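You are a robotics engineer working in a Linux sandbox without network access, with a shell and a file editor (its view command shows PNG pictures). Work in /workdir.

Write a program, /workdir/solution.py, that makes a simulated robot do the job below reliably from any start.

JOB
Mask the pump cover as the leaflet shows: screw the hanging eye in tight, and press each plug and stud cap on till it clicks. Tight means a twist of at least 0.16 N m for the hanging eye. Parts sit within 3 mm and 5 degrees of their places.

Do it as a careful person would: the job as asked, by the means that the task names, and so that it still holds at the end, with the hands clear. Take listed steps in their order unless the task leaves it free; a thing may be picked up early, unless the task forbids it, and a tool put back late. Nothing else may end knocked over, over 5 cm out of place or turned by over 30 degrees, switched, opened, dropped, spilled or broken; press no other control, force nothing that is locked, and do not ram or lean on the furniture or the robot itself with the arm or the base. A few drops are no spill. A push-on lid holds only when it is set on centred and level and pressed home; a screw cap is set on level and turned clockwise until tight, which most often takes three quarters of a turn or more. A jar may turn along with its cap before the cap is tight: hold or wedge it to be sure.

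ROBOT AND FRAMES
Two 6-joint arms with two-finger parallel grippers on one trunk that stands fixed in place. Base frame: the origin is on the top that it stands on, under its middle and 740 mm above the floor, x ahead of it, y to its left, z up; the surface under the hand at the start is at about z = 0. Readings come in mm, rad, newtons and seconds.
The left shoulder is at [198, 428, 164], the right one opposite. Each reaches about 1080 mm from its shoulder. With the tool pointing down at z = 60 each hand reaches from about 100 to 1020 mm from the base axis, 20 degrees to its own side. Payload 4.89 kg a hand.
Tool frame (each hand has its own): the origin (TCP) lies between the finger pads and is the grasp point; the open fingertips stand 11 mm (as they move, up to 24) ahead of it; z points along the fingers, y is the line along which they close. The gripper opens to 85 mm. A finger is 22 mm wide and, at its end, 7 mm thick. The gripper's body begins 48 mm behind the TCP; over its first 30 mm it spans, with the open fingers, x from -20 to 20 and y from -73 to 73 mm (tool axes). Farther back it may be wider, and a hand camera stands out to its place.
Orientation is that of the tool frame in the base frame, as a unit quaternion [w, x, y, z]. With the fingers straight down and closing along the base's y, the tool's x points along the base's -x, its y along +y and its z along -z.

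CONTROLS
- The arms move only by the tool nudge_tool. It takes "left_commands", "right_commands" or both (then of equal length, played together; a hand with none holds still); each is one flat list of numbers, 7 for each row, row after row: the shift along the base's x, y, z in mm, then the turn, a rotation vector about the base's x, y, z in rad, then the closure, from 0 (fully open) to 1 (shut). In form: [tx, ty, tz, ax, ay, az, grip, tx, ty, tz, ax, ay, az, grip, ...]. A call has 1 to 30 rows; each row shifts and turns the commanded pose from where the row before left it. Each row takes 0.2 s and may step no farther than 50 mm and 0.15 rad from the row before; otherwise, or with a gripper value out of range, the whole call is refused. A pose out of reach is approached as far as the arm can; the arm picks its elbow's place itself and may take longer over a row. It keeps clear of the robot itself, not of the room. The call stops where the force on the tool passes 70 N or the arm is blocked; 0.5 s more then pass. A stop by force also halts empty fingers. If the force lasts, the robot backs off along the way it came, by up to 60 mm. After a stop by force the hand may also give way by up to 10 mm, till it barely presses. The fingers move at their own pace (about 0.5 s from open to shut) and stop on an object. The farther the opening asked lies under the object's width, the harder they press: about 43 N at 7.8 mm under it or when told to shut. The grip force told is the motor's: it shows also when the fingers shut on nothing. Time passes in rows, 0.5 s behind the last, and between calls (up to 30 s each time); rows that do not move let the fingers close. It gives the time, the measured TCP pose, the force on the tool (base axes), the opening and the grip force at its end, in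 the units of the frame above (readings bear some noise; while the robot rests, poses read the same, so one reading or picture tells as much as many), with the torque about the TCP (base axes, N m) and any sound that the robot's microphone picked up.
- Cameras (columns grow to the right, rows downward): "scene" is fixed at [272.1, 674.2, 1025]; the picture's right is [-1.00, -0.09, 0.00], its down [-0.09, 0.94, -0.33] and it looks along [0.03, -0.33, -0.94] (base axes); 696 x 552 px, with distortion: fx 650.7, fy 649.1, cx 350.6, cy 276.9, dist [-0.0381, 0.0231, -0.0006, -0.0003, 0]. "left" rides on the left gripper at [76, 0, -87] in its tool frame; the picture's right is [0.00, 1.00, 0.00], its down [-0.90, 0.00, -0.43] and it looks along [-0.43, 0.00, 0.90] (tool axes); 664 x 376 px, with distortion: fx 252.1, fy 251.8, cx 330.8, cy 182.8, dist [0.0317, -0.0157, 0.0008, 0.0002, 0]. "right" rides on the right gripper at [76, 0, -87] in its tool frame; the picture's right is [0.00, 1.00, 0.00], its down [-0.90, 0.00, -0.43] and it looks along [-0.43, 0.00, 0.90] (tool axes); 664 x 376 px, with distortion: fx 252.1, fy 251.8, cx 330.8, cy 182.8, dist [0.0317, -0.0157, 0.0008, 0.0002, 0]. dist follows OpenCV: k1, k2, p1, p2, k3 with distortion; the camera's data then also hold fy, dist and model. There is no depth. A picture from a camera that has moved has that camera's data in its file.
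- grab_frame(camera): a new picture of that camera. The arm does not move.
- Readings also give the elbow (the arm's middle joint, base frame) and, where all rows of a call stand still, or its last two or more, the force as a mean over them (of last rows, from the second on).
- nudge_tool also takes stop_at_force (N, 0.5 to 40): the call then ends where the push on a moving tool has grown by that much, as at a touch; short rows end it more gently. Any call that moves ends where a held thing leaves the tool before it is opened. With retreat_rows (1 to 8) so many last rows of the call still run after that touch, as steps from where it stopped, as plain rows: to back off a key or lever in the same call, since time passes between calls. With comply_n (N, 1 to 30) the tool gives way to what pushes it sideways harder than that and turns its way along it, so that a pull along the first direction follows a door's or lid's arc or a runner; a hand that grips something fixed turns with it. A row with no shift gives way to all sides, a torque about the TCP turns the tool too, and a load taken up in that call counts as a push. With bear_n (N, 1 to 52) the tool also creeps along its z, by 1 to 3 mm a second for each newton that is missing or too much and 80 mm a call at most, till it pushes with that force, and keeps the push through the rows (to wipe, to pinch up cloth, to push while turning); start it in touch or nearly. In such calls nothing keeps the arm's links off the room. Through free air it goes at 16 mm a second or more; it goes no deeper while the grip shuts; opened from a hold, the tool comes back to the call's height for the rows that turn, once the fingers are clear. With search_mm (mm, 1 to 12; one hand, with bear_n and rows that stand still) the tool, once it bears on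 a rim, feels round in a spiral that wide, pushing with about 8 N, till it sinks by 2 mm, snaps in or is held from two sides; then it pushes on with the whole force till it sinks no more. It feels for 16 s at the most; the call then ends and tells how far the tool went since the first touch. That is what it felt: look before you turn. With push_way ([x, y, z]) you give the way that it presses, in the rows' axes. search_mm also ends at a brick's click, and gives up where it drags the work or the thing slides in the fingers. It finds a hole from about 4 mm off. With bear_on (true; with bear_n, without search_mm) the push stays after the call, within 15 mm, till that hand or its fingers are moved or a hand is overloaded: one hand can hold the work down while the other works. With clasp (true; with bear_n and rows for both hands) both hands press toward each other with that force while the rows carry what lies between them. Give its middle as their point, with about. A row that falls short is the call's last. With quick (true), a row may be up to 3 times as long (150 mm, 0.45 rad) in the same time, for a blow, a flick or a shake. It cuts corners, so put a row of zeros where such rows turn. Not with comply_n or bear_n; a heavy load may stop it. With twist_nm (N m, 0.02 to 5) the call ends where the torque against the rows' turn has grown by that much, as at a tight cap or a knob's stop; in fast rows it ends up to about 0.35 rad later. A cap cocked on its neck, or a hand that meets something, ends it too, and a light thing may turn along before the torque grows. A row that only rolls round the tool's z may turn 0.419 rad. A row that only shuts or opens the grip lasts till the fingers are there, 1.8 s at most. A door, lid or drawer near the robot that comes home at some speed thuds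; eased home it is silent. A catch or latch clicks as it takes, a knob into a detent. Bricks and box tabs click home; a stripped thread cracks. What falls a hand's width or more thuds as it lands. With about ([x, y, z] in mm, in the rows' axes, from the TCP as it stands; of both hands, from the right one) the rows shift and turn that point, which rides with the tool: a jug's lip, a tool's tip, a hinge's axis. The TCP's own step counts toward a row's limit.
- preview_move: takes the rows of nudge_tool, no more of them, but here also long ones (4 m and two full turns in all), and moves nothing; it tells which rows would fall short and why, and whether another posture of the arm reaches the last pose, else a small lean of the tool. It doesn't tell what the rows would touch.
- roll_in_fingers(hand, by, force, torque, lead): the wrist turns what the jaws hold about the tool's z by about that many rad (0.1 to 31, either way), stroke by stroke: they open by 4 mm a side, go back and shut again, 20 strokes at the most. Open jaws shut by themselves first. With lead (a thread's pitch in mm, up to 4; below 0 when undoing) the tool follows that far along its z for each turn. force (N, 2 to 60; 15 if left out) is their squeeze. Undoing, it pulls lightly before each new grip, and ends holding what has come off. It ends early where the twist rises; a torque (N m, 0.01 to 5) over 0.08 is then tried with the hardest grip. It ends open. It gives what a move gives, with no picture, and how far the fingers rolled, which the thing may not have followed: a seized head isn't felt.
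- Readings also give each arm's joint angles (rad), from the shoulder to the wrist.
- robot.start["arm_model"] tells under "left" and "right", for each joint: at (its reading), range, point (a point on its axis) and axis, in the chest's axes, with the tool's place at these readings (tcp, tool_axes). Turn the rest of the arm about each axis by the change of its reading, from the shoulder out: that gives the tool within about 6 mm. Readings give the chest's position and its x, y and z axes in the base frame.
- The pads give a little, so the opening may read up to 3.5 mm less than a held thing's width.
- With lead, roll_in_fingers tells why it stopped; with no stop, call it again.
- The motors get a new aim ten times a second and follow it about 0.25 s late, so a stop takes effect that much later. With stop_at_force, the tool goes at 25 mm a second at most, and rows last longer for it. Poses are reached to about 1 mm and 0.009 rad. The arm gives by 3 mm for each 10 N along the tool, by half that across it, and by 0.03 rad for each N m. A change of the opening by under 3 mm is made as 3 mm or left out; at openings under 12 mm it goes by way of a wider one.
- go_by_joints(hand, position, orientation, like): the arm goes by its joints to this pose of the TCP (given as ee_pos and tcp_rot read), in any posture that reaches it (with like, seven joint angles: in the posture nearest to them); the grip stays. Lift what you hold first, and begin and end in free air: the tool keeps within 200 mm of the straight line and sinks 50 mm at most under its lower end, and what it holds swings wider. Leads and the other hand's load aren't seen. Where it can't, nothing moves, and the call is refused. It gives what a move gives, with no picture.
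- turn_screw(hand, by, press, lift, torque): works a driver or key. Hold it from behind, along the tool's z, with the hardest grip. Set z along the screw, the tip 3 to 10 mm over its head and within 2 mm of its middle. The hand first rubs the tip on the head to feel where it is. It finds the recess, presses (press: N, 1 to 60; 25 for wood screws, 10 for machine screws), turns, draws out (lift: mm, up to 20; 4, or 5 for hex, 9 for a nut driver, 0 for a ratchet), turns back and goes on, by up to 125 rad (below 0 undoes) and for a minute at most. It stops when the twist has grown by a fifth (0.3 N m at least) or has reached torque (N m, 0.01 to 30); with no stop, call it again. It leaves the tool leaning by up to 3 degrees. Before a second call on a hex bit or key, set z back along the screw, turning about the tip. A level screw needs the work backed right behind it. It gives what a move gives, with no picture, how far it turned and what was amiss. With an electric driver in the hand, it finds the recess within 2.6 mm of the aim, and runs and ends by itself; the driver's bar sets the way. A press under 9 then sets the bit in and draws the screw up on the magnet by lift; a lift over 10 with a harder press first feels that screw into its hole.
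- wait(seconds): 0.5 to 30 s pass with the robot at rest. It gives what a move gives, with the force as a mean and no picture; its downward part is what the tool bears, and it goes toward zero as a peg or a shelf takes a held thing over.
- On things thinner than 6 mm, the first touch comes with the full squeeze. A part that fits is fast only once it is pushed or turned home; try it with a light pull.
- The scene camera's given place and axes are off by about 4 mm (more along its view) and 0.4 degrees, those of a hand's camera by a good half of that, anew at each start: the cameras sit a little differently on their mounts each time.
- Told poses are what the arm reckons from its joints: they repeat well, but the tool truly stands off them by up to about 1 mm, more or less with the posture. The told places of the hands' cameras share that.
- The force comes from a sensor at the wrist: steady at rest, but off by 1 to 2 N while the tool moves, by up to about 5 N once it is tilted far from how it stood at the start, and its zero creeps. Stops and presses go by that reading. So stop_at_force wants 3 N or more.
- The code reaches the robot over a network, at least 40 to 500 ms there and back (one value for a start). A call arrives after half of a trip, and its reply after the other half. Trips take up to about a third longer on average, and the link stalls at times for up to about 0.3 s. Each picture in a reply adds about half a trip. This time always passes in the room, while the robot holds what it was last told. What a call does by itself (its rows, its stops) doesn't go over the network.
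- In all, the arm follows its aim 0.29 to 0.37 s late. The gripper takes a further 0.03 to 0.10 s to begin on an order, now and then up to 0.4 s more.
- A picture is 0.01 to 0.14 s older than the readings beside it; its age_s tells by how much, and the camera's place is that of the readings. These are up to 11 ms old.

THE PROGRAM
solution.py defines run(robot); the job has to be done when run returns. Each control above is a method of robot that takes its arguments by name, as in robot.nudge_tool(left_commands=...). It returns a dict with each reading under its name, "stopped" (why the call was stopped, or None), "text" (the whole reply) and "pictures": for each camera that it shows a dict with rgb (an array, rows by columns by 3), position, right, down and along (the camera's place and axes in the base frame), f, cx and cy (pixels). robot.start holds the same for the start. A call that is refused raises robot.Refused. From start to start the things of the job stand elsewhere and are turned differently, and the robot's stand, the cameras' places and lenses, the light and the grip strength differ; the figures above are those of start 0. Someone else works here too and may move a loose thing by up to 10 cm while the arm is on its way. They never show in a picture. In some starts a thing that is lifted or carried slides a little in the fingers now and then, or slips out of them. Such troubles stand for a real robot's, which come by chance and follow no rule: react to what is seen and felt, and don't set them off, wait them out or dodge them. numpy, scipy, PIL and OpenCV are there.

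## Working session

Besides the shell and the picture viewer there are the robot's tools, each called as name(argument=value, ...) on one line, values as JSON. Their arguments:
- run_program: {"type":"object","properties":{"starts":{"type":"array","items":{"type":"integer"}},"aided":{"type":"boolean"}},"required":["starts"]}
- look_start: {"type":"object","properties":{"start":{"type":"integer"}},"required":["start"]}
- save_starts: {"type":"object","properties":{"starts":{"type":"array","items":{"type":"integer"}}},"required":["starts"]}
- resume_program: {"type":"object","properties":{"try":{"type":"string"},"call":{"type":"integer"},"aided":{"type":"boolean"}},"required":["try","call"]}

Start 0 reads:
time: 0.0
left_ee_pos: [170.5, 810.6, 264.1]
left_tcp_rot: [0.0, 0.0, 1.0, 0.0]
left_ft_force: [0.0, 0.0, 0.0]
left_moment: [0.0, 0.0, 0.0]
left_gripper_width: 85.2
left_grip_force: 0.0
left_joint angles: [-1.632, -0.243, 0.0, 1.995, 1.752, 1.571, -1.632]
left_elbow: [73.1, 318.0, 576.9]
right_ee_pos: [466.2, 87.7, 261.4]
right_tcp_rot: [0.0, 0.001, 1.0, 0.0]
right_ft_force: [0.0, 0.0, 0.0]
right_moment: [0.0, 0.0, 0.0]
right_gripper_width: 85.2
right_grip_force: 0.0
right_joint angles: [0.689, 0.358, 0.0, 1.363, 1.719, 1.571, 0.689]
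right_elbow: [171.0, -320.1, 562.2]
chest position: [-0.0, -0.3, 164.1]
chest axes: [[1.0, 0.0, 0.0], [0.0, 1.0, 0.0], [0.0, 0.0, 1.0]]
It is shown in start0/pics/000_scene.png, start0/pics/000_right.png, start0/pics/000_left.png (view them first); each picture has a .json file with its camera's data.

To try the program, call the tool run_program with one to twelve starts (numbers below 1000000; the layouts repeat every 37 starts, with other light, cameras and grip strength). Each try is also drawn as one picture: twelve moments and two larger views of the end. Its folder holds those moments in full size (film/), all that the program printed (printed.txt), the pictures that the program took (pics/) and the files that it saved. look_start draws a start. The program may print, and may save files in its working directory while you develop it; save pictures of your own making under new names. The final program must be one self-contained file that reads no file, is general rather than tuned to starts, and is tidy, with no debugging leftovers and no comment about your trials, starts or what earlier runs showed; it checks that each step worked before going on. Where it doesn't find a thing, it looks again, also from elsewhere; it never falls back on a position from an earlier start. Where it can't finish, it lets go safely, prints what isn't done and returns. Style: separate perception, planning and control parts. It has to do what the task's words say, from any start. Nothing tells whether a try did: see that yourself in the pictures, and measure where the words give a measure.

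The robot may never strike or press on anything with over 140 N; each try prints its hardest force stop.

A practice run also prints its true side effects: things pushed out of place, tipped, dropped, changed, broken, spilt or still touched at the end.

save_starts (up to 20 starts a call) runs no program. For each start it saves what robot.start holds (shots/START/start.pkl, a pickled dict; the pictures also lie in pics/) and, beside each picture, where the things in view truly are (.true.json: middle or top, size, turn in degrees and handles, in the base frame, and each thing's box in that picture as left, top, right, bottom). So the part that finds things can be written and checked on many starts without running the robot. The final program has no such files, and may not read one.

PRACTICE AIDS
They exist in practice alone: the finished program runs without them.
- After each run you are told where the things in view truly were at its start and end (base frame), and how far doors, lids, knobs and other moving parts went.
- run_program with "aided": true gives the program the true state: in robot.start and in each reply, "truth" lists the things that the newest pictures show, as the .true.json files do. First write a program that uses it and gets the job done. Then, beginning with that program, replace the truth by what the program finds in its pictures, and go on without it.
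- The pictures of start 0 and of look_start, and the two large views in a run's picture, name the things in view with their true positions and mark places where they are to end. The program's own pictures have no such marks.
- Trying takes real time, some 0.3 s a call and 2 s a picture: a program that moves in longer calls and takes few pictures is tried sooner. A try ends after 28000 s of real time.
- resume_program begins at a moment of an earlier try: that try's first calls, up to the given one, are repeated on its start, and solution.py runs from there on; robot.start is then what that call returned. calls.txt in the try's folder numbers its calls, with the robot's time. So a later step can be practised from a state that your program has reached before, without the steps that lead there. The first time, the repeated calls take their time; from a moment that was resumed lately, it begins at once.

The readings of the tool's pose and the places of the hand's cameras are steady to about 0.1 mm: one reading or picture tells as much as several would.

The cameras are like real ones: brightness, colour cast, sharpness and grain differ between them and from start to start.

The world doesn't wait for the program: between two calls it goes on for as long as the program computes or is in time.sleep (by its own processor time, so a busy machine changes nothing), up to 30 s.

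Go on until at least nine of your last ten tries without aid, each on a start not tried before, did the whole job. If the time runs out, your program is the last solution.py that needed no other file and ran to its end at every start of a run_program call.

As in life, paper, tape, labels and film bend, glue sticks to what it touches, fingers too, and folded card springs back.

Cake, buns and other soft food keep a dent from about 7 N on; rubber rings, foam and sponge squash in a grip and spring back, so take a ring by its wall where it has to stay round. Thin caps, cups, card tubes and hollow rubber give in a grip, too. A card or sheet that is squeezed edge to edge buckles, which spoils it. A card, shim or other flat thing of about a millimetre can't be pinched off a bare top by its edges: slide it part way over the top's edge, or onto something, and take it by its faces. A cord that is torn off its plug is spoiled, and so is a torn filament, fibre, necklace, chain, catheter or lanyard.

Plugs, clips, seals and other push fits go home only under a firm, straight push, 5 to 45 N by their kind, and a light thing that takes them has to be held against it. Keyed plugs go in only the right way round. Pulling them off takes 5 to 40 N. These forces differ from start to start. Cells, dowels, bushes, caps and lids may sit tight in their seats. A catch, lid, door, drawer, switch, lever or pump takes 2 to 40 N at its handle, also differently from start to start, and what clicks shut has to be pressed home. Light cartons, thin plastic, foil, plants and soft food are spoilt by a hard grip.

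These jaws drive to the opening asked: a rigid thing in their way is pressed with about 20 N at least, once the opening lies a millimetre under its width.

```bash
cd /workdir; ls -laR . | head -50; cat start0/pics/*.json; nproc; free -g; python3 -V; python3 -c "import cv2,scipy,numpy;print(cv2.__version__,scipy.__version__,numpy.__version__)"
```

```text
.:
total 16
drwxr-xr-x  4 agent agent 4096 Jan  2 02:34 .
drwxr-xr-x 22 root  root  4096 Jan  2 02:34 ..
drwxr-xr-x  2 agent agent 4096 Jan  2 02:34 pics
drwxr-xr-x  3 agent agent 4096 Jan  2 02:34 start0

./pics:
total 8
drwxr-xr-x 2 agent agent 4096 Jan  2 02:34 .
drwxr-xr-x 4 agent agent 4096 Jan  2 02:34 ..

./start0:
total 12
drwxr-xr-x 3 agent agent 4096 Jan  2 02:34 .
drwxr-xr-x 4 agent agent 4096 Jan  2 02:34 ..
drwxr-xr-x 2 agent agent 4096 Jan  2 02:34 pics

./start0/pics:
total 1160
drwxr-xr-x 2 agent agent   4096 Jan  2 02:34 .
drwxr-xr-x 3 agent agent   4096 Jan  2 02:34 ..
-rw-r--r-- 1 agent agent    269 Jan  1  1970 000_left.json
-rw-r--r-- 1 agent agent 320985 Jan  1  1970 000_left.png
-rw-r--r-- 1 agent agent    270 Jan  1  1970 000_right.json
-rw-r--r-- 1 agent agent 329385 Jan  1  1970 000_right.png
-rw-r--r-- 1 agent agent    277 Jan  1  1970 000_scene.json
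-rw-r--r-- 1 agent agent 508705 Jan  1  1970 000_scene.png
{"position": [96.1, 811.9, 350.5], "right": [0.0004, 1.0, 0.0012], "down": [0.9025, -0.0008, 0.4306], "along": [0.4306, 0.0009, -0.9025], "f": 252.1, "cx": 330.8, "cy": 182.8, "fy": 251.8, "dist": [0.0317, -0.0157, 0.0008, 0.0002, 0], "model": "radial", "age_s": 0.079}{"position": [390.6, 88.0, 348.5], "right": [0.0009, 1.0, 0.0002], "down": [0.9025, -0.0009, 0.4305], "along": [0.4305, -0.0002, -0.9025], "f": 252.1, "cx": 330.8, "cy": 182.8, "fy": 251.8, "dist": [0.0317, -0.0157, 0.0008, 0.0002, 0], "model": "radial", "age_s": 0.087}{"position": [272.1, 674.2, 1025.0], "right": [-0.9959, -0.0905, 0.0], "down": [-0.0854, 0.9389, -0.3336], "along": [0.0302, -0.3322, -0.9427], "f": 650.7, "cx": 350.6, "cy": 276.9, "fy": 649.1, "dist": [-0.0381, 0.0231, -0.0006, -0.0003, 0], "model": "radial", "age_s": 0.072}2
               total        used        free      shared  buff/cache   available
Mem:               3           0           3           0           0           3
Swap:              0           0           0
Python 3.13.15
4.12.0 1.16.1 2.3.5
```

View /workdir/start0/pics/000_scene.png

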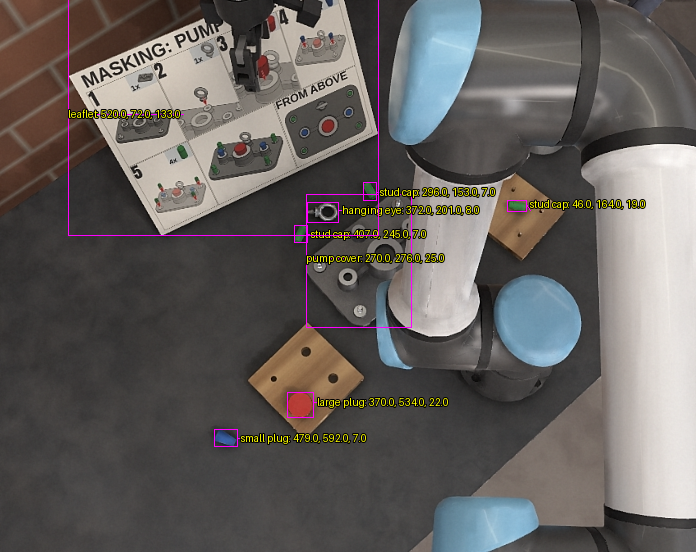

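View /workdir/start0/pics/000_right.png

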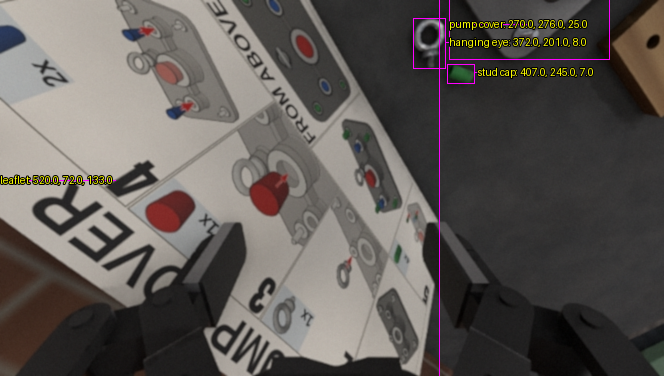

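View /workdir/start0/pics/000_left.png

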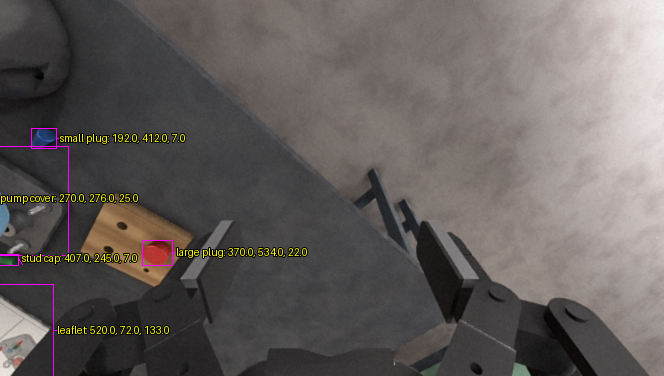

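save_starts(starts=[0,1,2,3,4,5,6,7,8,9,10,11,12,13,14,15,16,17,18,19])

```text
shots/0: start.pkl, pics/000_scene.true.json, pics/000_right.true.json, pics/000_left.true.json
shots/1: start.pkl, pics/000_scene.true.json, pics/000_right.true.json, pics/000_left.true.json
shots/2: start.pkl, pics/000_scene.true.json, pics/000_right.true.json, pics/000_left.true.json
shots/3: start.pkl, pics/000_scene.true.json, pics/000_right.true.json, pics/000_left.true.json
shots/4: start.pkl, pics/000_scene.true.json, pics/000_right.true.json, pics/000_left.true.json
shots/5: start.pkl, pics/000_scene.true.json, pics/000_right.true.json, pics/000_left.true.json
shots/6: start.pkl, pics/000_scene.true.json, pics/000_right.true.json, pics/000_left.true.json
shots/7: start.pkl, pics/000_scene.true.json, pics/000_right.true.json, pics/000_left.true.json
shots/8: start.pkl, pics/000_scene.true.json, pics/000_right.true.json, pics/000_left.true.json
shots/9: start.pkl, pics/000_scene.true.json, pics/000_right.true.json, pics/000_left.true.json
shots/10: start.pkl, pics/000_scene.true.json, pics/000_right.true.json, pics/000_left.true.json
shots/11: start.pkl, pics/000_scene.true.json, pics/000_right.true.json, pics/000_left.true.json
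shots/12: start.pkl, pics/000_scene.true.json, pics/000_right.true.json, pics/000_left.true.json
shots/13: start.pkl, pics/000_scene.true.json, pics/000_right.true.json, pics/000_left.true.json
shots/14: start.pkl, pics/000_scene.true.json, pics/000_right.true.json, pics/000_left.true.json
shots/15: start.pkl, pics/000_scene.true.json, pics/000_right.true.json, pics/000_left.true.json
shots/16: start.pkl, pics/000_scene.true.json, pics/000_right.true.json, pics/000_left.true.json
shots/17: start.pkl, pics/000_scene.true.json, pics/000_right.true.json, pics/000_left.true.json
shots/18: start.pkl, pics/000_scene.true.json, pics/000_right.true.json, pics/000_left.true.json
shots/19: start.pkl, pics/000_scene.true.json, pics/000_right.true.json, pics/000_left.true.json
```

look_start(start=1)

```text
time: 0.0
left_ee_pos: [313.5, 787.0, 309.5]
left_tcp_rot: [0.001, -0.001, 1.0, 0.0]
left_ft_force: [0.0, 0.0, 0.0]
left_moment: [0.0, 0.0, 0.0]
left_gripper_width: 85.0
left_grip_force: 0.0
left_joint angles: [-1.272, -0.154, 0.0, 1.808, 1.653, 1.569, -1.271]
left_elbow: [47.0, 355.9, 583.9]
right_ee_pos: [385.6, 49.3, 325.8]
right_tcp_rot: [0.001, 0.0, 1.0, 0.001]
right_ft_force: [0.0, 0.0, 0.0]
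right_moment: [0.0, 0.0, 0.0]
right_gripper_width: 85.0
right_grip_force: 0.1
right_joint angles: [0.726, 0.148, 0.0, 1.464, 1.616, 1.571, 0.726]
right_elbow: [102.1, -373.0, 584.0]
chest position: [-0.1, 0.1, 163.9]
chest axes: [[1.0, 0.0004, 0.0], [-0.0004, 1.0, 0.0], [0.0, 0.0, 1.0]]
pictures: runs/002_start1/pics/000_scene.png, runs/002_start1/pics/000_right.png, runs/002_start1/pics/000_left.png
```

save_starts(starts=[20,21,22,23,24,25,26,27,28,29,30,31,32,33,34,35,36])

```text
shots/20: start.pkl, pics/000_scene.true.json, pics/000_right.true.json, pics/000_left.true.json
shots/21: start.pkl, pics/000_scene.true.json, pics/000_right.true.json, pics/000_left.true.json
shots/22: start.pkl, pics/000_scene.true.json, pics/000_right.true.json, pics/000_left.true.json
shots/23: start.pkl, pics/000_scene.true.json, pics/000_right.true.json, pics/000_left.true.json
shots/24: start.pkl, pics/000_scene.true.json, pics/000_right.true.json, pics/000_left.true.json
shots/25: start.pkl, pics/000_scene.true.json, pics/000_right.true.json, pics/000_left.true.json
shots/26: start.pkl, pics/000_scene.true.json, pics/000_right.true.json, pics/000_left.true.json
shots/27: start.pkl, pics/000_scene.true.json, pics/000_right.true.json, pics/000_left.true.json
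shots/28: start.pkl, pics/000_scene.true.json, pics/000_right.true.json, pics/000_left.true.json
shots/29: start.pkl, pics/000_scene.true.json, pics/000_right.true.json, pics/000_left.true.json
shots/30: start.pkl, pics/000_scene.true.json, pics/000_right.true.json, pics/000_left.true.json
start 31: the simulator could not run this start; take another
shots/32: start.pkl, pics/000_scene.true.json, pics/000_right.true.json, pics/000_left.true.json
shots/33: start.pkl, pics/000_scene.true.json, pics/000_right.true.json, pics/000_left.true.json
shots/34: start.pkl, pics/000_scene.true.json, pics/000_right.true.json, pics/000_left.true.json
shots/35: start.pkl, pics/000_scene.true.json, pics/000_right.true.json, pics/000_left.true.json
shots/36: start.pkl, pics/000_scene.true.json, pics/000_right.true.json, pics/000_left.true.json
```

```bash
cd /workdir; ls -R shots/0; cat shots/0/pics/000_scene.true.json; echo; python3 -c "
import pickle
d=pickle.load(open('shots/0/start.pkl','rb'))
for k,v in d.items():
    if k!='pictures': print(k,':',v)
for k,v in d['pictures'].items():
    print(k,{a:(b if a!='rgb' else b.shape) for a,b in v.items()})
"
```

```text
shots/0:
pics
start.pkl

shots/0/pics:
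000_left.json
000_left.png
000_left.true.json
000_right.json
000_right.png
000_right.true.json
000_scene.json
000_scene.png
000_scene.true.json
{"time_s": 0.0, "things": [{"name": "pump cover", "centre": [270.0, 276.0, 25.0], "size": [220.0, 150.0, 50.0], "yaw": -134.0, "tilt": 0, "foot_top_z": [0.0, 50.0], "box": [306, 194, 411, 327]}, {"name": "large plug", "centre": [370.0, 534.0, 22.0], "size": [38.0, 38.0, 33.0], "yaw": -129.0, "tilt": 0, "foot_top_z": [5.0, 38.0], "box": [287, 392, 313, 417]}, {"name": "small plug", "centre": [192.0, 412.0, 7.0], "size": [19.0, 19.0, 31.0], "yaw": -130.0, "tilt": 82, "foot_top_z": [-7.0, 22.0]}, {"name": "small plug", "centre": [479.0, 592.0, 7.0], "size": [19.0, 19.0, 31.0], "yaw": 91.0, "tilt": 82, "foot_top_z": [-7.0, 22.0], "box": [214, 429, 237, 446]}, {"name": "stud cap", "centre": [46.0, 164.0, 19.0], "size": [14.0, 14.0, 29.0], "yaw": 4.0, "tilt": 90, "foot_top_z": [12.0, 26.0], "box": [507, 200, 526, 211]}, {"name": "stud cap", "centre": [296.0, 153.0, 7.0], "size": [14.0, 14.0, 29.0], "yaw": 121.0, "tilt": 90, "foot_top_z": [0.0, 14.0], "box": [363, 182, 376, 200]}, {"name": "stud cap", "centre": [407.0, 245.0, 7.0], "size": [14.0, 14.0, 29.0], "yaw": 73.0, "tilt": 90, "foot_top_z": [0.0, 14.0], "box": [294, 225, 307, 242]}, {"name": "hanging eye", "centre": [372.0, 201.0, 8.0], "size": [38.0, 20.0, 54.0], "yaw": -79.0, "tilt": 100, "foot_top_z": [-7.0, 22.0], "box": [307, 202, 338, 222]}, {"name": "leaflet", "centre": [520.0, 72.0, 133.0], "size": [420.0, 193.0, 265.0], "yaw": -147.0, "tilt": 0, "foot_top_z": [0.0, 265.0], "box": [68, -4, 378, 235]}]}
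stopped : None
text : time: 0.0
left_ee_pos: [170.5, 810.6, 264.1]
left_tcp_rot: [0.0, 0.0, 1.0, 0.0]
left_ft_force: [0.0, 0.0, 0.0]
left_moment: [0.0, 0.0, 0.0]
left_gripper_width: 85.2
left_grip_force: 0.0
left_joint angles: [-1.632, -0.243, 0.0, 1.995, 1.752, 1.571, -1.632]
left_elbow: [73.1, 318.0, 576.9]
right_ee_pos: [466.2, 87.7, 261.4]
right_tcp_rot: [0.0, 0.001, 1.0, 0.0]
right_ft_force: [0.0, 0.0, 0.0]
right_moment: [0.0, 0.0, 0.0]
right_gripper_width: 85.2
right_grip_force: 0.0
right_joint angles: [0.689, 0.358, 0.0, 1.363, 1.719, 1.571, 0.689]
right_elbow: [171.0, -320.1, 562.2]
chest position: [-0.0, -0.3, 164.1]
chest axes: [[1.0, 0.0, 0.0], [0.0, 1.0, 0.0], [0.0, 0.0, 1.0]]
time : 0.0
left_ee_pos : [170.5, 810.6, 264.1]
left_tcp_rot : [0.0, 0.0, 1.0, 0.0]
left_ft_force : [0.0, 0.0, 0.0]
left_moment : [0.0, 0.0, 0.0]
left_gripper_width : 85.2
left_grip_force : 0.0
left_joint angles : [-1.632, -0.243, 0.0, 1.995, 1.752, 1.571, -1.632]
left_elbow : [73.1, 318.0, 576.9]
right_ee_pos : [466.2, 87.7, 261.4]
right_tcp_rot : [0.0, 0.001, 1.0, 0.0]
right_ft_force : [0.0, 0.0, 0.0]
right_moment : [0.0, 0.0, 0.0]
right_gripper_width : 85.2
right_grip_force : 0.0
right_joint angles : [0.689, 0.358, 0.0, 1.363, 1.719, 1.571, 0.689]
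right_elbow : [171.0, -320.1, 562.2]
chest position : [-0.0, -0.3, 164.1]
chest axes : [[1.0, 0.0, 0.0], [0.0, 1.0, 0.0], [0.0, 0.0, 1.0]]
arm_model : {'left': {'at': [-1.63153, -0.24312, 0.0, 1.99439, 1.75144, 1.5708, -1.63153], 'range': [[-2.96706, 2.96706], [-1.65806, 1.95477], [0.0, 0.0], [0.03491, 2.86234], [-1.15192, 4.76475], [-2.96706, 2.96706], [-3.05433, 3.05433]], 'point': [[60.0, 420.0, 0.0], [197.7, 428.4, 0.0], [197.7, 428.4, 0.0], [73.2, 318.3, 412.5], [49.8, 703.2, 342.2], [176.6, 710.9, 342.2], [170.5, 810.7, 242.2]], 'axis': [[0.0, 0.0, -1.0], [-0.9982, -0.0606, 0.0], [0.0, 0.0, 0.0], [-0.9982, -0.0606, 0.0], [0.9982, 0.0606, 0.0], [-0.0606, 0.9982, 0.0002], [0.0001, -0.0002, 1.0]], 'slides': [False, False, False, False, False, False, False], 'tcp': [170.5, 810.8, 100.1], 'tool_axes': [[-1.0, 0.0002, 0.0001], [0.0002, 1.0, 0.0002], [-0.0001, 0.0002, -1.0]]}, 'right': {'at': [0.68853, 0.35797, 0.0, 1.3624, 1.71967, 1.57132, 0.68941], 'range': [[-2.96706, 2.96706], [-1.65806, 1.95477], [0.0, 0.0], [0.03491, 2.86234], [-1.15192, 4.76475], [-2.96706, 2.96706], [-3.05433, 3.05433]], 'point': [[60.0, -420.0, 0.0], [-27.7, -313.4, 0.0], [-27.7, -313.4, 0.0], [170.5, -320.0, 398.1], [469.8, -73.7, 339.7], [389.1, 24.4, 339.7], [466.3, 87.9, 239.7]], 'axis': [[0.0, 0.0, 1.0], [-0.6354, 0.7722, 0.0], [0.0, 0.0, 0.0], [-0.6354, 0.7722, 0.0], [0.6354, -0.7722, 0.0], [-0.7722, -0.6354, 0.0005], [-0.0001, -0.0007, -1.0]], 'slides': [False, False, False, False, False, False, False], 'tcp': [466.3, 87.8, 97.6], 'tool_axes': [[-1.0, 0.0009, 0.0001], [0.0009, 1.0, -0.0007], [-0.0001, -0.0007, -1.0]]}}
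scene {'position': array([ 272.1,  674.2, 1025. ]), 'right': array([-0.9959, -0.0905,  0.    ]), 'down': array([-0.0854,  0.9389, -0.3336]), 'along': array([ 0.0302, -0.3322, -0.9427]), 'f': 650.7, 'cx': 350.6, 'cy': 276.9, 'fy': 649.1, 'dist': array([-0.0381,  0.0231, -0.0006, -0.0003,  0.    ]), 'model': 'radial', 'age_s': 0.072, 'rgb': (552, 696, 3)}
right {'position': array([390.6,  88. , 348.5]), 'right': array([9.e-04, 1.e+00, 2.e-04]), 'down': array([ 9.025e-01, -9.000e-04,  4.305e-01]), 'along': array([ 4.305e-01, -2.000e-04, -9.025e-01]), 'f': 252.1, 'cx': 330.8, 'cy': 182.8, 'fy': 251.8, 'dist': array([ 0.0317, -0.0157,  0.0008,  0.0002,  0.    ]), 'model': 'radial', 'age_s': 0.087, 'rgb': (376, 664, 3)}
left {'position': array([ 96.1, 811.9, 350.5]), 'right': array([4.0e-04, 1.0e+00, 1.2e-03]), 'down': array([ 9.025e-01, -8.000e-04,  4.306e-01]), 'along': array([ 4.306e-01,  9.000e-04, -9.025e-01]), 'f': 252.1, 'cx': 330.8, 'cy': 182.8, 'fy': 251.8, 'dist': array([ 0.0317, -0.0157,  0.0008,  0.0002,  0.    ]), 'model': 'radial', 'age_s': 0.079, 'rgb': (376, 664, 3)}
```

View /workdir/runs/002_start1/pics/000_scene.png

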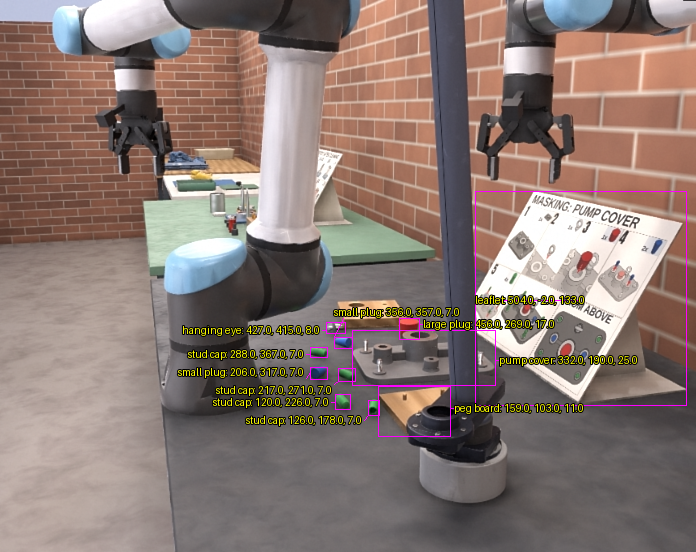

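```bash
cd /workdir; mkdir -p tmp; cat > tmp/mont.py <<'E'
import cv2,numpy as np,glob,os
ids=sorted(int(x) for x in os.listdir('shots') if os.path.exists(f'shots/{x}/start.pkl'))
for k in range(0,len(ids),9):
    ims=[]
    for i in ids[k:k+9]:
        im=cv2.imread(f'shots/{i}/pics/000_scene.png'); 
        im=cv2.resize(im,(640,508))
        cv2.putText(im,str(i),(10,30),0,1,(0,255,255),2); ims.append(im)
    while len(ims)<9: ims.append(np.zeros_like(ims[0]))
    cv2.imwrite(f'tmp/m{k//9}.jpg',np.vstack([np.hstack(ims[r*3:r*3+3]) for r in range(3)]))
E
python3 tmp/mont.py
cat > tmp/truth.py <<'E'
import json,os,pickle,numpy as np
ids=sorted(int(x) for x in os.listdir('shots') if os.path.exists(f'shots/{x}/start.pkl'))
for i in ids:
    T={}
    for c in ['scene','left','right']:
        for t in json.load(open(f'shots/{i}/pics/000_{c}.true.json'))['things']:
            T[(t['name'],tuple(t['centre']))]=t
    d=pickle.load(open(f'shots/{i}/start.pkl','rb'))
    print('---',i,'cam',d['pictures']['scene']['position'],d['pictures']['scene']['rgb'].shape,round(d['pictures']['scene']['f']),d['pictures']['left']['rgb'].shape,d['pictures']['left']['f'],'L',d['left_ee_pos'],'R',d['right_ee_pos'], d['arm_model']['left']['point'][0],d['chest position'])
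    print('   ','; '.join(f"{t['name'].replace('pump ','').replace('stud ','').replace('hanging ','')} {[int(x) for x in t['centre']]} y{t['yaw']:.0f} t{t['tilt']}" for k,t in sorted(T.items())))
E
python3 tmp/truth.py
```

```text
--- 0 cam [ 272.1  674.2 1025. ] (552, 696, 3) 651 (376, 664, 3) 252.1 L [170.5, 810.6, 264.1] R [466.2, 87.7, 261.4] [60.0, 420.0, 0.0] [-0.0, -0.3, 164.1]
    eye [372, 201, 8] y-79 t100; large plug [370, 534, 22] y-129 t0; leaflet [520, 72, 133] y-147 t0; cover [270, 276, 25] y-134 t0; small plug [192, 412, 7] y-130 t82; small plug [479, 592, 7] y91 t82; cap [46, 164, 19] y4 t90; cap [296, 153, 7] y121 t90; cap [407, 245, 7] y73 t90
--- 1 cam [-722.5 -241.8  424.1] (552, 696, 3) 701 (376, 664, 3) 252.1 L [313.5, 787.0, 309.5] R [385.6, 49.3, 325.8] [60.0, 420.0, 0.0] [-0.1, 0.1, 163.9]
    eye [427, 415, 8] y96 t100; large plug [456, 269, 17] y113 t0; leaflet [504, -2, 133] y-136 t0; peg board [159, 103, 11] y-135 t0; cover [332, 190, 25] y129 t0; small plug [206, 317, 7] y-70 t82; small plug [356, 357, 7] y5 t82; cap [120, 226, 7] y-132 t90; cap [126, 178, 7] y21 t90; cap [217, 271, 7] y-111 t90; cap [288, 367, 7] y-89 t90
--- 2 cam [-493.6 -148.4  317.1] (552, 696, 3) 701 (376, 664, 3) 252.1 L [358.4, 499.3, 311.2] R [385.8, 44.2, 305.2] [60.0, 420.0, 0.0] [0.0, -0.3, 164.1]
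    eye [312, 381, 8] y57 t100; large plug [215, 309, 17] y153 t0; leaflet [521, 37, 133] y-127 t0; peg board [63, 117, 11] y-134 t0; plug block [363, 448, 11] y-124 t0; cover [286, 193, 25] y-135 t0; small plug [455, 557, 7] y43 t82; small plug [529, 415, 7] y-16 t82; cap [108, -30, 7] y-119 t90; cap [146, 169, 7] y-118 t90; cap [410, 169, 7] y37 t90
--- 3 cam [303.9 677.6 980.5] (552, 696, 3) 701 (376, 664, 3) 252.1 L [286.0, 763.1, 256.4] R [387.2, 23.1, 350.7] [60.0, 420.0, 0.0] [-0.1, 0.0, 164.0]
    eye [297, 577, 8] y151 t100; large plug [590, 423, 17] y-156 t0; leaflet [523, 88, 133] y-151 t0; plug block [360, 519, 11] y-116 t0; cover [277, 255, 25] y43 t0; small plug [498, 471, 7] y-2 t82; small plug [512, 332, 7] y-116 t82; cap [67, 243, 19] y-110 t90; cap [213, 354, 7] y-2 t90; cap [322, 147, 7] y118 t90
--- 4 cam [-104.   -21.7  839.9] (552, 696, 3) 335 (376, 664, 3) 252.1 L [472.2, -47.0, 294.9] R [304.1, -777.5, 276.1] [60.0, 420.0, 0.0] [0.1, -0.0, 163.9]
    eye [97, -124, 25] y104 t57; large plug [-37, -155, 17] y-119 t0; leaflet [576, -147, 133] y-32 t0; peg board [428, -442, 11] y-45 t0; cover [272, -270, 25] y-45 t0; small plug [184, 14, 7] y-177 t82; small plug [313, -138, 7] y59 t82; cap [114, -278, 7] y132 t90; cap [204, -360, 7] y-17 t90; cap [242, -434, 7] y169 t90; cap [552, -460, 7] y162 t90
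--- 5 cam [ 641.  1437.4  391. ] (552, 696, 3) 701 (376, 664, 3) 252.1 L [439.7, 607.2, 254.0] R [471.9, 58.2, 252.7] [60.0, 420.0, 0.0] [-0.2, -0.2, 163.9]
    eye [550, 407, 8] y-172 t100; large plug [488, 262, 17] y178 t0; leaflet [576, 79, 133] y-129 t0; peg board [133, 66, 11] y-139 t0; plug block [455, 386, 11] y-140 t0; cover [314, 204, 25] y-130 t0; small plug [309, 397, 7] y-85 t82; small plug [326, 468, 7] y-114 t82; cap [55, 143, 7] y178 t90; cap [112, 137, 15] y131 t48; cap [119, 174, 7] y84 t90; cap [177, -47, 7] y38 t90
--- 6 cam [  53.6 -339.9  963. ] (552, 696, 3) 649 (376, 664, 3) 252.1 L [559.8, -37.6, 322.2] R [446.9, -477.1, 244.8] [60.0, 420.0, 0.0] [-0.0, -0.0, 163.9]
    eye [312, -131, 8] y122 t100; large plug [216, -396, 17] y-173 t0; leaflet [464, -30, 133] y-42 t0; peg board [482, -441, 11] y-38 t0; cover [266, -274, 25] y-45 t0; small plug [130, 11, 7] y118 t82; small plug [223, -85, 7] y161 t82; cap [364, -525, 7] y50 t90; cap [426, -256, 7] y-31 t90; cap [453, -311, 7] y108 t90; cap [468, -362, 19] y-17 t90
--- 7 cam [-692.6 -290.   921. ] (552, 696, 3) 701 (376, 664, 3) 252.1 L [157.9, 799.8, 279.2] R [387.0, 35.2, 261.0] [60.0, 420.0, 0.0] [0.0, -0.0, 164.1]
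    eye [576, 361, 8] y-133 t100; large plug [325, 161, 17] y75 t0; leaflet [432, -6, 133] y-120 t0; peg board [88, 103, 11] y-135 t0; plug block [449, 378, 11] y-135 t0; cover [247, 247, 25] y-135 t0; small plug [333, 427, 7] y21 t82; cap [108, -25, 7] y-144 t90; cap [165, 9, 7] y-165 t90; cap [201, 366, 7] y-2 t90; cap [280, 108, 7] y118 t90
--- 8 cam [-642.6 -102.4 1050.2] (552, 696, 3) 701 (376, 664, 3) 252.1 L [474.1, -23.3, 265.2] R [303.3, -776.7, 337.0] [60.0, 420.0, 0.0] [0.1, -0.0, 164.0]
    eye [346, -100, 8] y33 t100; large plug [13, -133, 17] y139 t0; leaflet [488, -10, 133] y-37 t0; plug block [120, -64, 11] y-45 t0; cover [283, -212, 25] y-45 t0; small plug [85, -227, 7] y-16 t82; small plug [175, -349, 7] y-81 t82; cap [227, -296, 7] y-44 t90; cap [381, -491, 7] y162 t90; cap [484, -395, 19] y147 t90; cap [558, -356, 7] y9 t90
--- 9 cam [-392.1  -55.7  750.5] (552, 696, 3) 678 (376, 664, 3) 252.1 L [289.3, 765.8, 350.4] R [474.0, 25.2, 297.2] [60.0, 420.0, 0.0] [-0.0, -0.0, 163.9]
    eye [576, 427, 8] y-17 t100; large plug [483, 555, 17] y-127 t0; leaflet [382, 37, 133] y-131 t0; cover [239, 316, 25] y-116 t0; small plug [305, 533, 7] y-55 t82; small plug [479, 350, 7] y16 t82; cap [72, 228, 14] y103 t55; cap [144, 109, 7] y-57 t89; cap [280, 139, 7] y-172 t90
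--- 10 cam [  418.2 -1171.2   522.4] (552, 696, 3) 664 (376, 664, 3) 252.1 L [382.8, -66.1, 272.5] R [466.3, -610.1, 302.4] [60.0, 420.0, 0.0] [-0.1, 0.0, 164.1]
    eye [111, -213, 8] y13 t100; large plug [148, 93, 17] y83 t0; leaflet [456, 17, 133] y-56 t0; peg board [428, -371, 11] y-45 t0; plug block [120, -64, 11] y-45 t0; cover [283, -212, 25] y-45 t0; small plug [404, -161, 7] y17 t82; cap [205, -287, 7] y171 t90; cap [258, -348, 7] y128 t90; cap [334, -407, 7] y-31 t90; cap [548, -367, 7] y165 t90
--- 11 cam [ 715.2 1474.8  547.2] (552, 696, 3) 701 (376, 664, 3) 252.1 L [358.9, 515.5, 318.4] R [469.9, 65.6, 244.3] [60.0, 420.0, 0.0] [-0.0, -0.0, 164.1]
    eye [507, 341, 8] y109 t100; large plug [570, 490, 17] y-167 t0; leaflet [526, 65, 133] y-129 t0; plug block [431, 445, 11] y-135 t0; cover [274, 344, 25] y140 t0; small plug [244, 198, 7] y30 t82; small plug [430, 205, 7] y103 t82; cap [10, 175, 13] y144 t135; cap [97, 205, 13] y65 t135; cap [151, 30, 7] y-161 t90; cap [163, 101, 7] y-77 t90
--- 12 cam [ 118.8  439.9 1001.6] (552, 696, 3) 661 (376, 664, 3) 252.1 L [441.2, 508.9, 273.2] R [474.2, 18.5, 275.2] [60.0, 420.0, 0.0] [0.1, 0.1, 164.1]
    eye [408, 411, 36] y-47 t5; large plug [590, 333, 17] y2 t0; leaflet [534, 19, 133] y-122 t0; peg board [124, 67, 11] y-135 t0; plug block [416, 371, 11] y-135 t0; cover [283, 212, 25] y-135 t0; small plug [242, 348, 7] y19 t82; small plug [467, 196, 7] y-172 t82; cap [164, -60, 7] y-66 t90; cap [232, 57, 7] y117 t90; cap [390, 177, 7] y179 t90
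--- 13 cam [ 789.9 1226.8  508.4] (552, 696, 3) 701 (376, 664, 3) 252.1 L [410.4, 459.2, 340.5] R [472.6, 46.6, 252.3] [60.0, 420.0, 0.0] [-0.1, -0.0, 163.8]
    eye [383, 224, 8] y118 t100; large plug [338, 535, 17] y55 t0; leaflet [483, 39, 133] y-143 t0; plug block [396, 410, 11] y-135 t0; cover [247, 247, 25] y-135 t0; small plug [333, 121, 7] y25 t82; small plug [438, 300, 7] y-76 t82; cap [76, 21, 7] y-130 t90; cap [127, -24, 7] y54 t90; cap [146, 285, 7] y9 t90; cap [173, 26, 7] y129 t90
--- 14 cam [  66.5 -377.6  977.2] (552, 696, 3) 657 (376, 664, 3) 252.1 L [474.5, -8.3, 287.7] R [421.5, -492.2, 326.0] [60.0, 420.0, 0.0] [-0.1, 0.0, 164.0]
    eye [205, -49, 8] y-81 t100; large plug [315, -134, 17] y114 t0; leaflet [577, -149, 133] y-37 t0; peg board [424, -478, 11] y-48 t0; cover [222, -316, 25] y128 t0; small plug [381, -234, 7] y1 t82; cap [320, -448, 7] y153 t90; cap [397, -492, 19] y80 t90; cap [504, -371, 7] y85 t90; cap [518, -418, 7] y133 t90
--- 15 cam [ 899.  1223.5 1004.5] (552, 696, 3) 701 (376, 664, 3) 252.1 L [348.3, 905.4, 263.9] R [383.8, 60.4, 310.1] [60.0, 420.0, 0.0] [0.1, 0.1, 163.8]
    eye [552, 386, 8] y-43 t100; large plug [249, 523, 17] y-80 t0; leaflet [494, 60, 133] y-144 t0; peg board [84, 154, 11] y-161 t0; cover [283, 283, 25] y-135 t0; small plug [445, 530, 7] y-88 t82; small plug [523, 550, 7] y13 t82; cap [161, 328, 7] y177 t90; cap [242, 382, 7] y-121 t90; cap [337, 171, 7] y-73 t90
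--- 16 cam [ 982.3 1315.4  554. ] (552, 696, 3) 701 (376, 664, 3) 252.1 L [355.5, 532.6, 243.3] R [386.6, 41.4, 304.2] [60.0, 420.0, 0.0] [-0.2, -0.0, 164.1]
    eye [549, 451, 8] y-30 t100; large plug [510, 576, 17] y74 t0; leaflet [535, 196, 133] y-141 t0; peg board [83, 121, 11] y-139 t0; plug block [431, 446, 11] y-135 t0; cover [285, 254, 25] y-139 t0; small plug [417, 604, 7] y172 t82; small plug [497, 364, 7] y-11 t82; cap [62, 258, 7] y-120 t90; cap [76, 153, 19] y-172 t90; cap [122, 85, 19] y136 t90; cap [452, 332, 7] y-109 t90
--- 17 cam [  558.7 -1163.7   469. ] (552, 696, 3) 691 (376, 664, 3) 252.1 L [472.7, -38.9, 261.3] R [510.3, -623.5, 332.8] [60.0, 420.0, 0.0] [-0.4, 0.1, 163.9]
    eye [139, -131, 8] y-33 t100; large plug [164, 137, 17] y-148 t0; leaflet [527, 4, 133] y-45 t0; peg board [468, -370, 11] y-35 t0; plug block [179, -26, 11] y-51 t0; cover [296, -211, 25] y-42 t0; small plug [4, -181, 7] y-160 t82; small plug [185, -345, 7] y-130 t82; cap [342, -429, 7] y156 t90; cap [364, -381, 7] y170 t90; cap [413, -447, 7] y139 t90; cap [457, -317, 19] y35 t90
--- 18 cam [ 525.6 1017.7  650.8] (552, 696, 3) 617 (376, 664, 3) 252.1 L [424.1, 442.7, 247.6] R [387.0, 36.8, 338.7] [60.0, 420.0, 0.0] [0.1, 0.0, 164.1]
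    eye [358, 201, 8] y118 t100; large plug [476, 333, 17] y95 t0; leaflet [445, 66, 133] y-133 t0; plug block [431, 446, 11] y-135 t0; cover [283, 283, 25] y-135 t0; small plug [255, 470, 7] y-12 t82; small plug [627, 448, 7] y-16 t82; cap [136, 83, 12] y-88 t121; cap [170, 9, 7] y45 t90; cap [227, 373, 7] y15 t90
--- 19 cam [ 416.7 1318.3  960.8] (552, 696, 3) 701 (376, 664, 3) 252.1 L [298.6, 772.4, 339.5] R [383.3, 63.6, 295.5] [60.0, 420.0, 0.0] [0.0, 0.2, 163.8]
    eye [462, 478, 8] y36 t100; large plug [435, 268, 17] y115 t0; leaflet [440, -5, 133] y-122 t0; cover [264, 214, 25] y138 t0; small plug [400, 601, 7] y-15 t82; small plug [616, 455, 7] y156 t82; cap [240, 76, 7] y35 t90; cap [249, 390, 7] y56 t90
--- 20 cam [-812.4 -210.1  601.1] (552, 696, 3) 701 (376, 664, 3) 252.1 L [169.0, 810.0, 303.1] R [385.1, 48.0, 326.6] [60.0, 420.0, 0.0] [0.1, -0.1, 164.2]
    eye [316, 422, 8] y50 t100; large plug [316, 551, 17] y-44 t0; leaflet [511, 93, 133] y-131 t0; peg board [86, 112, 11] y-135 t0; cover [329, 231, 25] y-144 t0; small plug [213, 393, 7] y-73 t82; small plug [495, 343, 7] y-72 t82; cap [31, 219, 7] y-23 t90; cap [148, 319, 7] y104 t90; cap [172, 98, 7] y-48 t90
--- 21 cam [780.6 951.1 430. ] (552, 696, 3) 701 (376, 664, 3) 252.1 L [504.9, 586.0, 350.1] R [473.6, 34.6, 275.1] [60.0, 420.0, 0.0] [-0.0, -0.2, 164.0]
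    eye [488, 289, 8] y84 t100; large plug [277, 403, 17] y15 t0; leaflet [497, -11, 133] y-138 t0; peg board [135, 116, 11] y-137 t0; plug block [431, 375, 11] y-135 t0; cover [316, 203, 25] y149 t0; small plug [502, 199, 7] y74 t82; small plug [540, 448, 7] y17 t82; cap [105, -56, 7] y-104 t90; cap [119, 204, 7] y159 t89; cap [195, 299, 7] y-43 t90; cap [219, 28, 7] y-171 t90
--- 22 cam [-690.6  277.2  806.5] (552, 696, 3) 701 (376, 664, 3) 252.1 L [472.3, -49.2, 263.2] R [512.2, -574.9, 269.8] [60.0, 420.0, 0.0] [0.2, -0.0, 163.9]
    eye [158, 101, 13] y102 t75; large plug [-17, -114, 17] y53 t0; leaflet [564, -46, 133] y-55 t0; peg board [428, -371, 11] y-45 t0; plug block [188, 12, 11] y-33 t0; cover [283, -193, 25] y-53 t0; small plug [65, 72, 7] y-31 t82; small plug [165, -312, 7] y-138 t82; cap [214, -337, 7] y-10 t90; cap [351, -336, 7] y-133 t90; cap [525, -405, 7] y74 t90; cap [562, -397, 7] y-150 t90
--- 23 cam [646.2 937.5 640.4] (552, 696, 3) 588 (376, 664, 3) 252.1 L [401.8, 524.4, 341.2] R [386.1, 41.6, 313.4] [60.0, 420.0, 0.0] [-0.0, 0.1, 164.1]
    eye [273, 422, 8] y50 t100; large plug [504, 337, 17] y21 t0; leaflet [565, 152, 133] y-137 t0; plug block [431, 446, 11] y-135 t0; cover [296, 248, 25] y-131 t0; small plug [201, 401, 7] y-117 t82; small plug [575, 400, 7] y131 t82; cap [110, 259, 7] y-115 t90; cap [162, 110, 7] y28 t90; cap [197, 69, 7] y-132 t90
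--- 24 cam [ 554.5 1161.   341. ] (552, 696, 3) 630 (376, 664, 3) 252.1 L [451.5, 480.3, 289.7] R [387.8, 29.1, 340.0] [60.0, 420.0, 0.0] [0.4, -0.0, 164.1]
    eye [579, 493, 8] y-7 t100; large plug [183, 500, 17] y-165 t0; leaflet [486, 32, 133] y-132 t0; peg board [133, 124, 11] y-118 t0; plug block [487, 455, 11] y-134 t0; cover [281, 325, 25] y-52 t0; small plug [274, 117, 7] y61 t82; small plug [612, 322, 7] y-116 t82; cap [53, 169, 7] y5 t90; cap [83, 233, 7] y20 t90; cap [186, 28, 7] y-173 t90; cap [385, 209, 7] y-65 t90
--- 25 cam [ 215.1  681.4 1324.6] (552, 696, 3) 701 (376, 664, 3) 252.1 L [418.8, 631.2, 300.4] R [474.6, 10.3, 317.0] [60.0, 420.0, 0.0] [-0.2, -0.2, 164.2]
    eye [574, 424, 8] y81 t100; large plug [242, 452, 17] y-106 t0; leaflet [467, 11, 133] y-137 t0; plug block [514, 340, 11] y-143 t0; cover [343, 174, 25] y48 t0; small plug [285, 302, 7] y113 t82; small plug [390, 369, 7] y2 t82; cap [207, 8, 7] y-80 t90; cap [245, 347, 7] y-131 t90; cap [255, 54, 7] y28 t90
--- 26 cam [-448.6  209.6  323.2] (552, 696, 3) 572 (376, 664, 3) 252.1 L [474.6, -17.6, 297.6] R [403.2, -552.1, 337.1] [60.0, 420.0, 0.0] [0.0, -0.1, 164.1]
    eye [235, -36, 8] y15 t100; large plug [-24, -233, 17] y60 t0; leaflet [587, -95, 133] y-48 t0; peg board [428, -371, 11] y-45 t0; cover [307, -200, 25] y-44 t0; small plug [115, -281, 7] y44 t82; small plug [212, 75, 7] y39 t82; cap [324, -405, 7] y57 t90; cap [448, -283, 7] y145 t90; cap [531, -333, 7] y-3 t90; cap [558, -400, 7] y154 t90
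--- 27 cam [-1083.4  -255.8  1090.7] (552, 696, 3) 701 (376, 664, 3) 252.1 L [466.2, -88.6, 312.0] R [434.3, -657.9, 281.0] [60.0, 420.0, 0.0] [-0.0, 0.0, 163.9]
    eye [290, -54, 8] y11 t100; large plug [-50, -95, 17] y33 t0; leaflet [472, 8, 133] y-41 t0; peg board [380, -448, 11] y-71 t0; cover [279, -217, 25] y-48 t0; small plug [42, -267, 7] y-26 t82; small plug [132, -266, 7] y-74 t82; cap [218, -328, 7] y-66 t90; cap [381, -171, 7] y-48 t90; cap [401, -382, 19] y36 t90; cap [473, -250, 7] y135 t90
--- 28 cam [222.7 594.7 971. ] (552, 696, 3) 502 (376, 664, 3) 252.1 L [435.5, 648.2, 243.8] R [471.6, 54.0, 283.9] [60.0, 420.0, 0.0] [-0.1, 0.1, 163.9]
    eye [497, 326, 8] y48 t100; large plug [424, 297, 17] y-112 t0; leaflet [582, 162, 133] y-138 t0; plug block [500, 431, 11] y-136 t0; cover [275, 219, 25] y134 t0; small plug [337, 324, 7] y-85 t82; small plug [355, 465, 7] y133 t82; cap [199, 46, 7] y-178 t90; cap [211, 100, 7] y-14 t90; cap [256, 448, 7] y-31 t90
--- 29 cam [-853.7  189.3  633.8] (552, 696, 3) 701 (376, 664, 3) 252.1 L [472.9, -41.1, 302.3] R [366.1, -498.7, 309.4] [60.0, 420.0, 0.0] [-0.2, -0.0, 164.1]
    eye [210, -2, 8] y-18 t100; large plug [92, 60, 17] y34 t0; leaflet [559, -93, 133] y-51 t0; peg board [436, -389, 11] y-25 t0; plug block [149, -64, 11] y-40 t0; cover [283, -212, 25] y-45 t0; small plug [10, -186, 7] y143 t82; small plug [73, -264, 7] y45 t82; cap [267, -346, 7] y124 t90; cap [349, -424, 7] y-120 t90; cap [400, -181, 7] y-142 t90; cap [411, -295, 7] y75 t90
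--- 30 cam [ 519.8 1144.4  377.4] (552, 696, 3) 668 (376, 664, 3) 252.1 L [515.9, 582.7, 323.6] R [387.8, 32.8, 340.1] [60.0, 420.0, 0.0] [-0.1, -0.0, 164.1]
    eye [477, 517, 8] y-135 t100; large plug [525, 307, 17] y-1 t0; leaflet [548, 56, 133] y-134 t0; peg board [109, 141, 11] y-171 t0; plug block [467, 410, 11] y-135 t0; cover [282, 283, 25] y-32 t0; small plug [340, 436, 7] y-5 t82; small plug [592, 449, 7] y20 t82; cap [107, 166, 19] y-67 t90; cap [159, 93, 19] y10 t90; cap [242, 8, 7] y-21 t90; cap [305, 71, 7] y-12 t90
--- 32 cam [ 436.4 1423.9  617.1] (552, 696, 3) 701 (376, 664, 3) 252.1 L [416.0, 635.8, 287.2] R [473.6, 31.6, 255.7] [60.0, 420.0, 0.0] [0.1, -0.0, 163.9]
    eye [331, 471, 8] y89 t100; large plug [568, 458, 17] y-136 t0; leaflet [515, 32, 133] y-124 t0; plug block [390, 403, 11] y-140 t0; cover [281, 216, 25] y-139 t0; small plug [351, 118, 7] y-156 t82; small plug [367, 564, 7] y-49 t82; cap [135, 231, 7] y0 t90; cap [173, 151, 7] y-119 t90; cap [193, 301, 7] y-83 t90
--- 33 cam [376.1 560.7 971.8] (552, 696, 3) 676 (376, 664, 3) 252.1 L [488.5, 542.7, 317.4] R [383.8, 61.0, 292.0] [60.0, 420.0, 0.0] [0.0, -0.1, 164.0]
    eye [532, 301, 8] y-44 t100; large plug [581, 332, 17] y143 t0; leaflet [491, -27, 133] y-138 t0; peg board [124, 67, 11] y-135 t0; plug block [431, 375, 11] y-135 t0; cover [283, 212, 25] y-135 t0; small plug [371, 99, 7] y160 t82; small plug [408, 163, 7] y-164 t82; cap [105, 107, 19] y-61 t90; cap [143, -23, 7] y23 t90; cap [236, 302, 7] y117 t90
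--- 34 cam [  496.3 -1158.3  1033.2] (552, 696, 3) 701 (376, 664, 3) 252.1 L [466.4, -88.7, 294.2] R [653.3, -282.5, 271.1] [60.0, 420.0, 0.0] [0.1, -0.1, 164.2]
    eye [271, -56, 8] y143 t100; leaflet [430, 16, 133] y-51 t0; peg board [408, -445, 11] y-34 t0; plug block [120, -64, 11] y-45 t0; cover [278, -207, 25] y-41 t0; small plug [114, -226, 7] y139 t82; small plug [170, -344, 7] y65 t82; cap [289, -382, 7] y-56 t90; cap [451, -216, 7] y1 t90; cap [457, -428, 19] y175 t90; cap [534, -313, 7] y1 t90
--- 35 cam [-878.7  145.8  877.4] (552, 696, 3) 701 (376, 664, 3) 252.1 L [475.0, -1.9, 281.7] R [145.8, -790.1, 271.1] [60.0, 420.0, 0.0] [-0.0, 0.0, 164.0]
    eye [81, 79, 8] y100 t100; large plug [92, -133, 17] y42 t0; leaflet [489, -23, 133] y-43 t0; peg board [479, -326, 11] y-19 t0; plug block [165, 31, 11] y-45 t0; cover [252, -183, 25] y51 t0; small plug [253, -374, 7] y111 t82; small plug [414, -215, 7] y142 t82; cap [304, -433, 7] y-100 t90; cap [340, -443, 7] y-40 t90; cap [379, -261, 7] y124 t90; cap [418, -342, 19] y-78 t90
--- 36 cam [115.  246.6 977.2] (552, 696, 3) 656 (376, 664, 3) 252.1 L [428.6, 485.2, 303.5] R [466.4, 88.3, 291.9] [60.0, 420.0, 0.0] [-0.2, 0.1, 164.0]
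    eye [368, 446, 8] y-149 t100; large plug [445, 550, 17] y52 t0; leaflet [571, 57, 133] y-125 t0; peg board [130, 68, 11] y-116 t0; plug block [431, 375, 11] y-135 t0; cover [293, 218, 25] y-139 t0; small plug [502, 526, 7] y86 t82; small plug [534, 309, 7] y137 t82; cap [199, 34, 7] y-73 t90; cap [213, 15, 7] y20 t90; cap [374, 144, 7] y-112 t90
```

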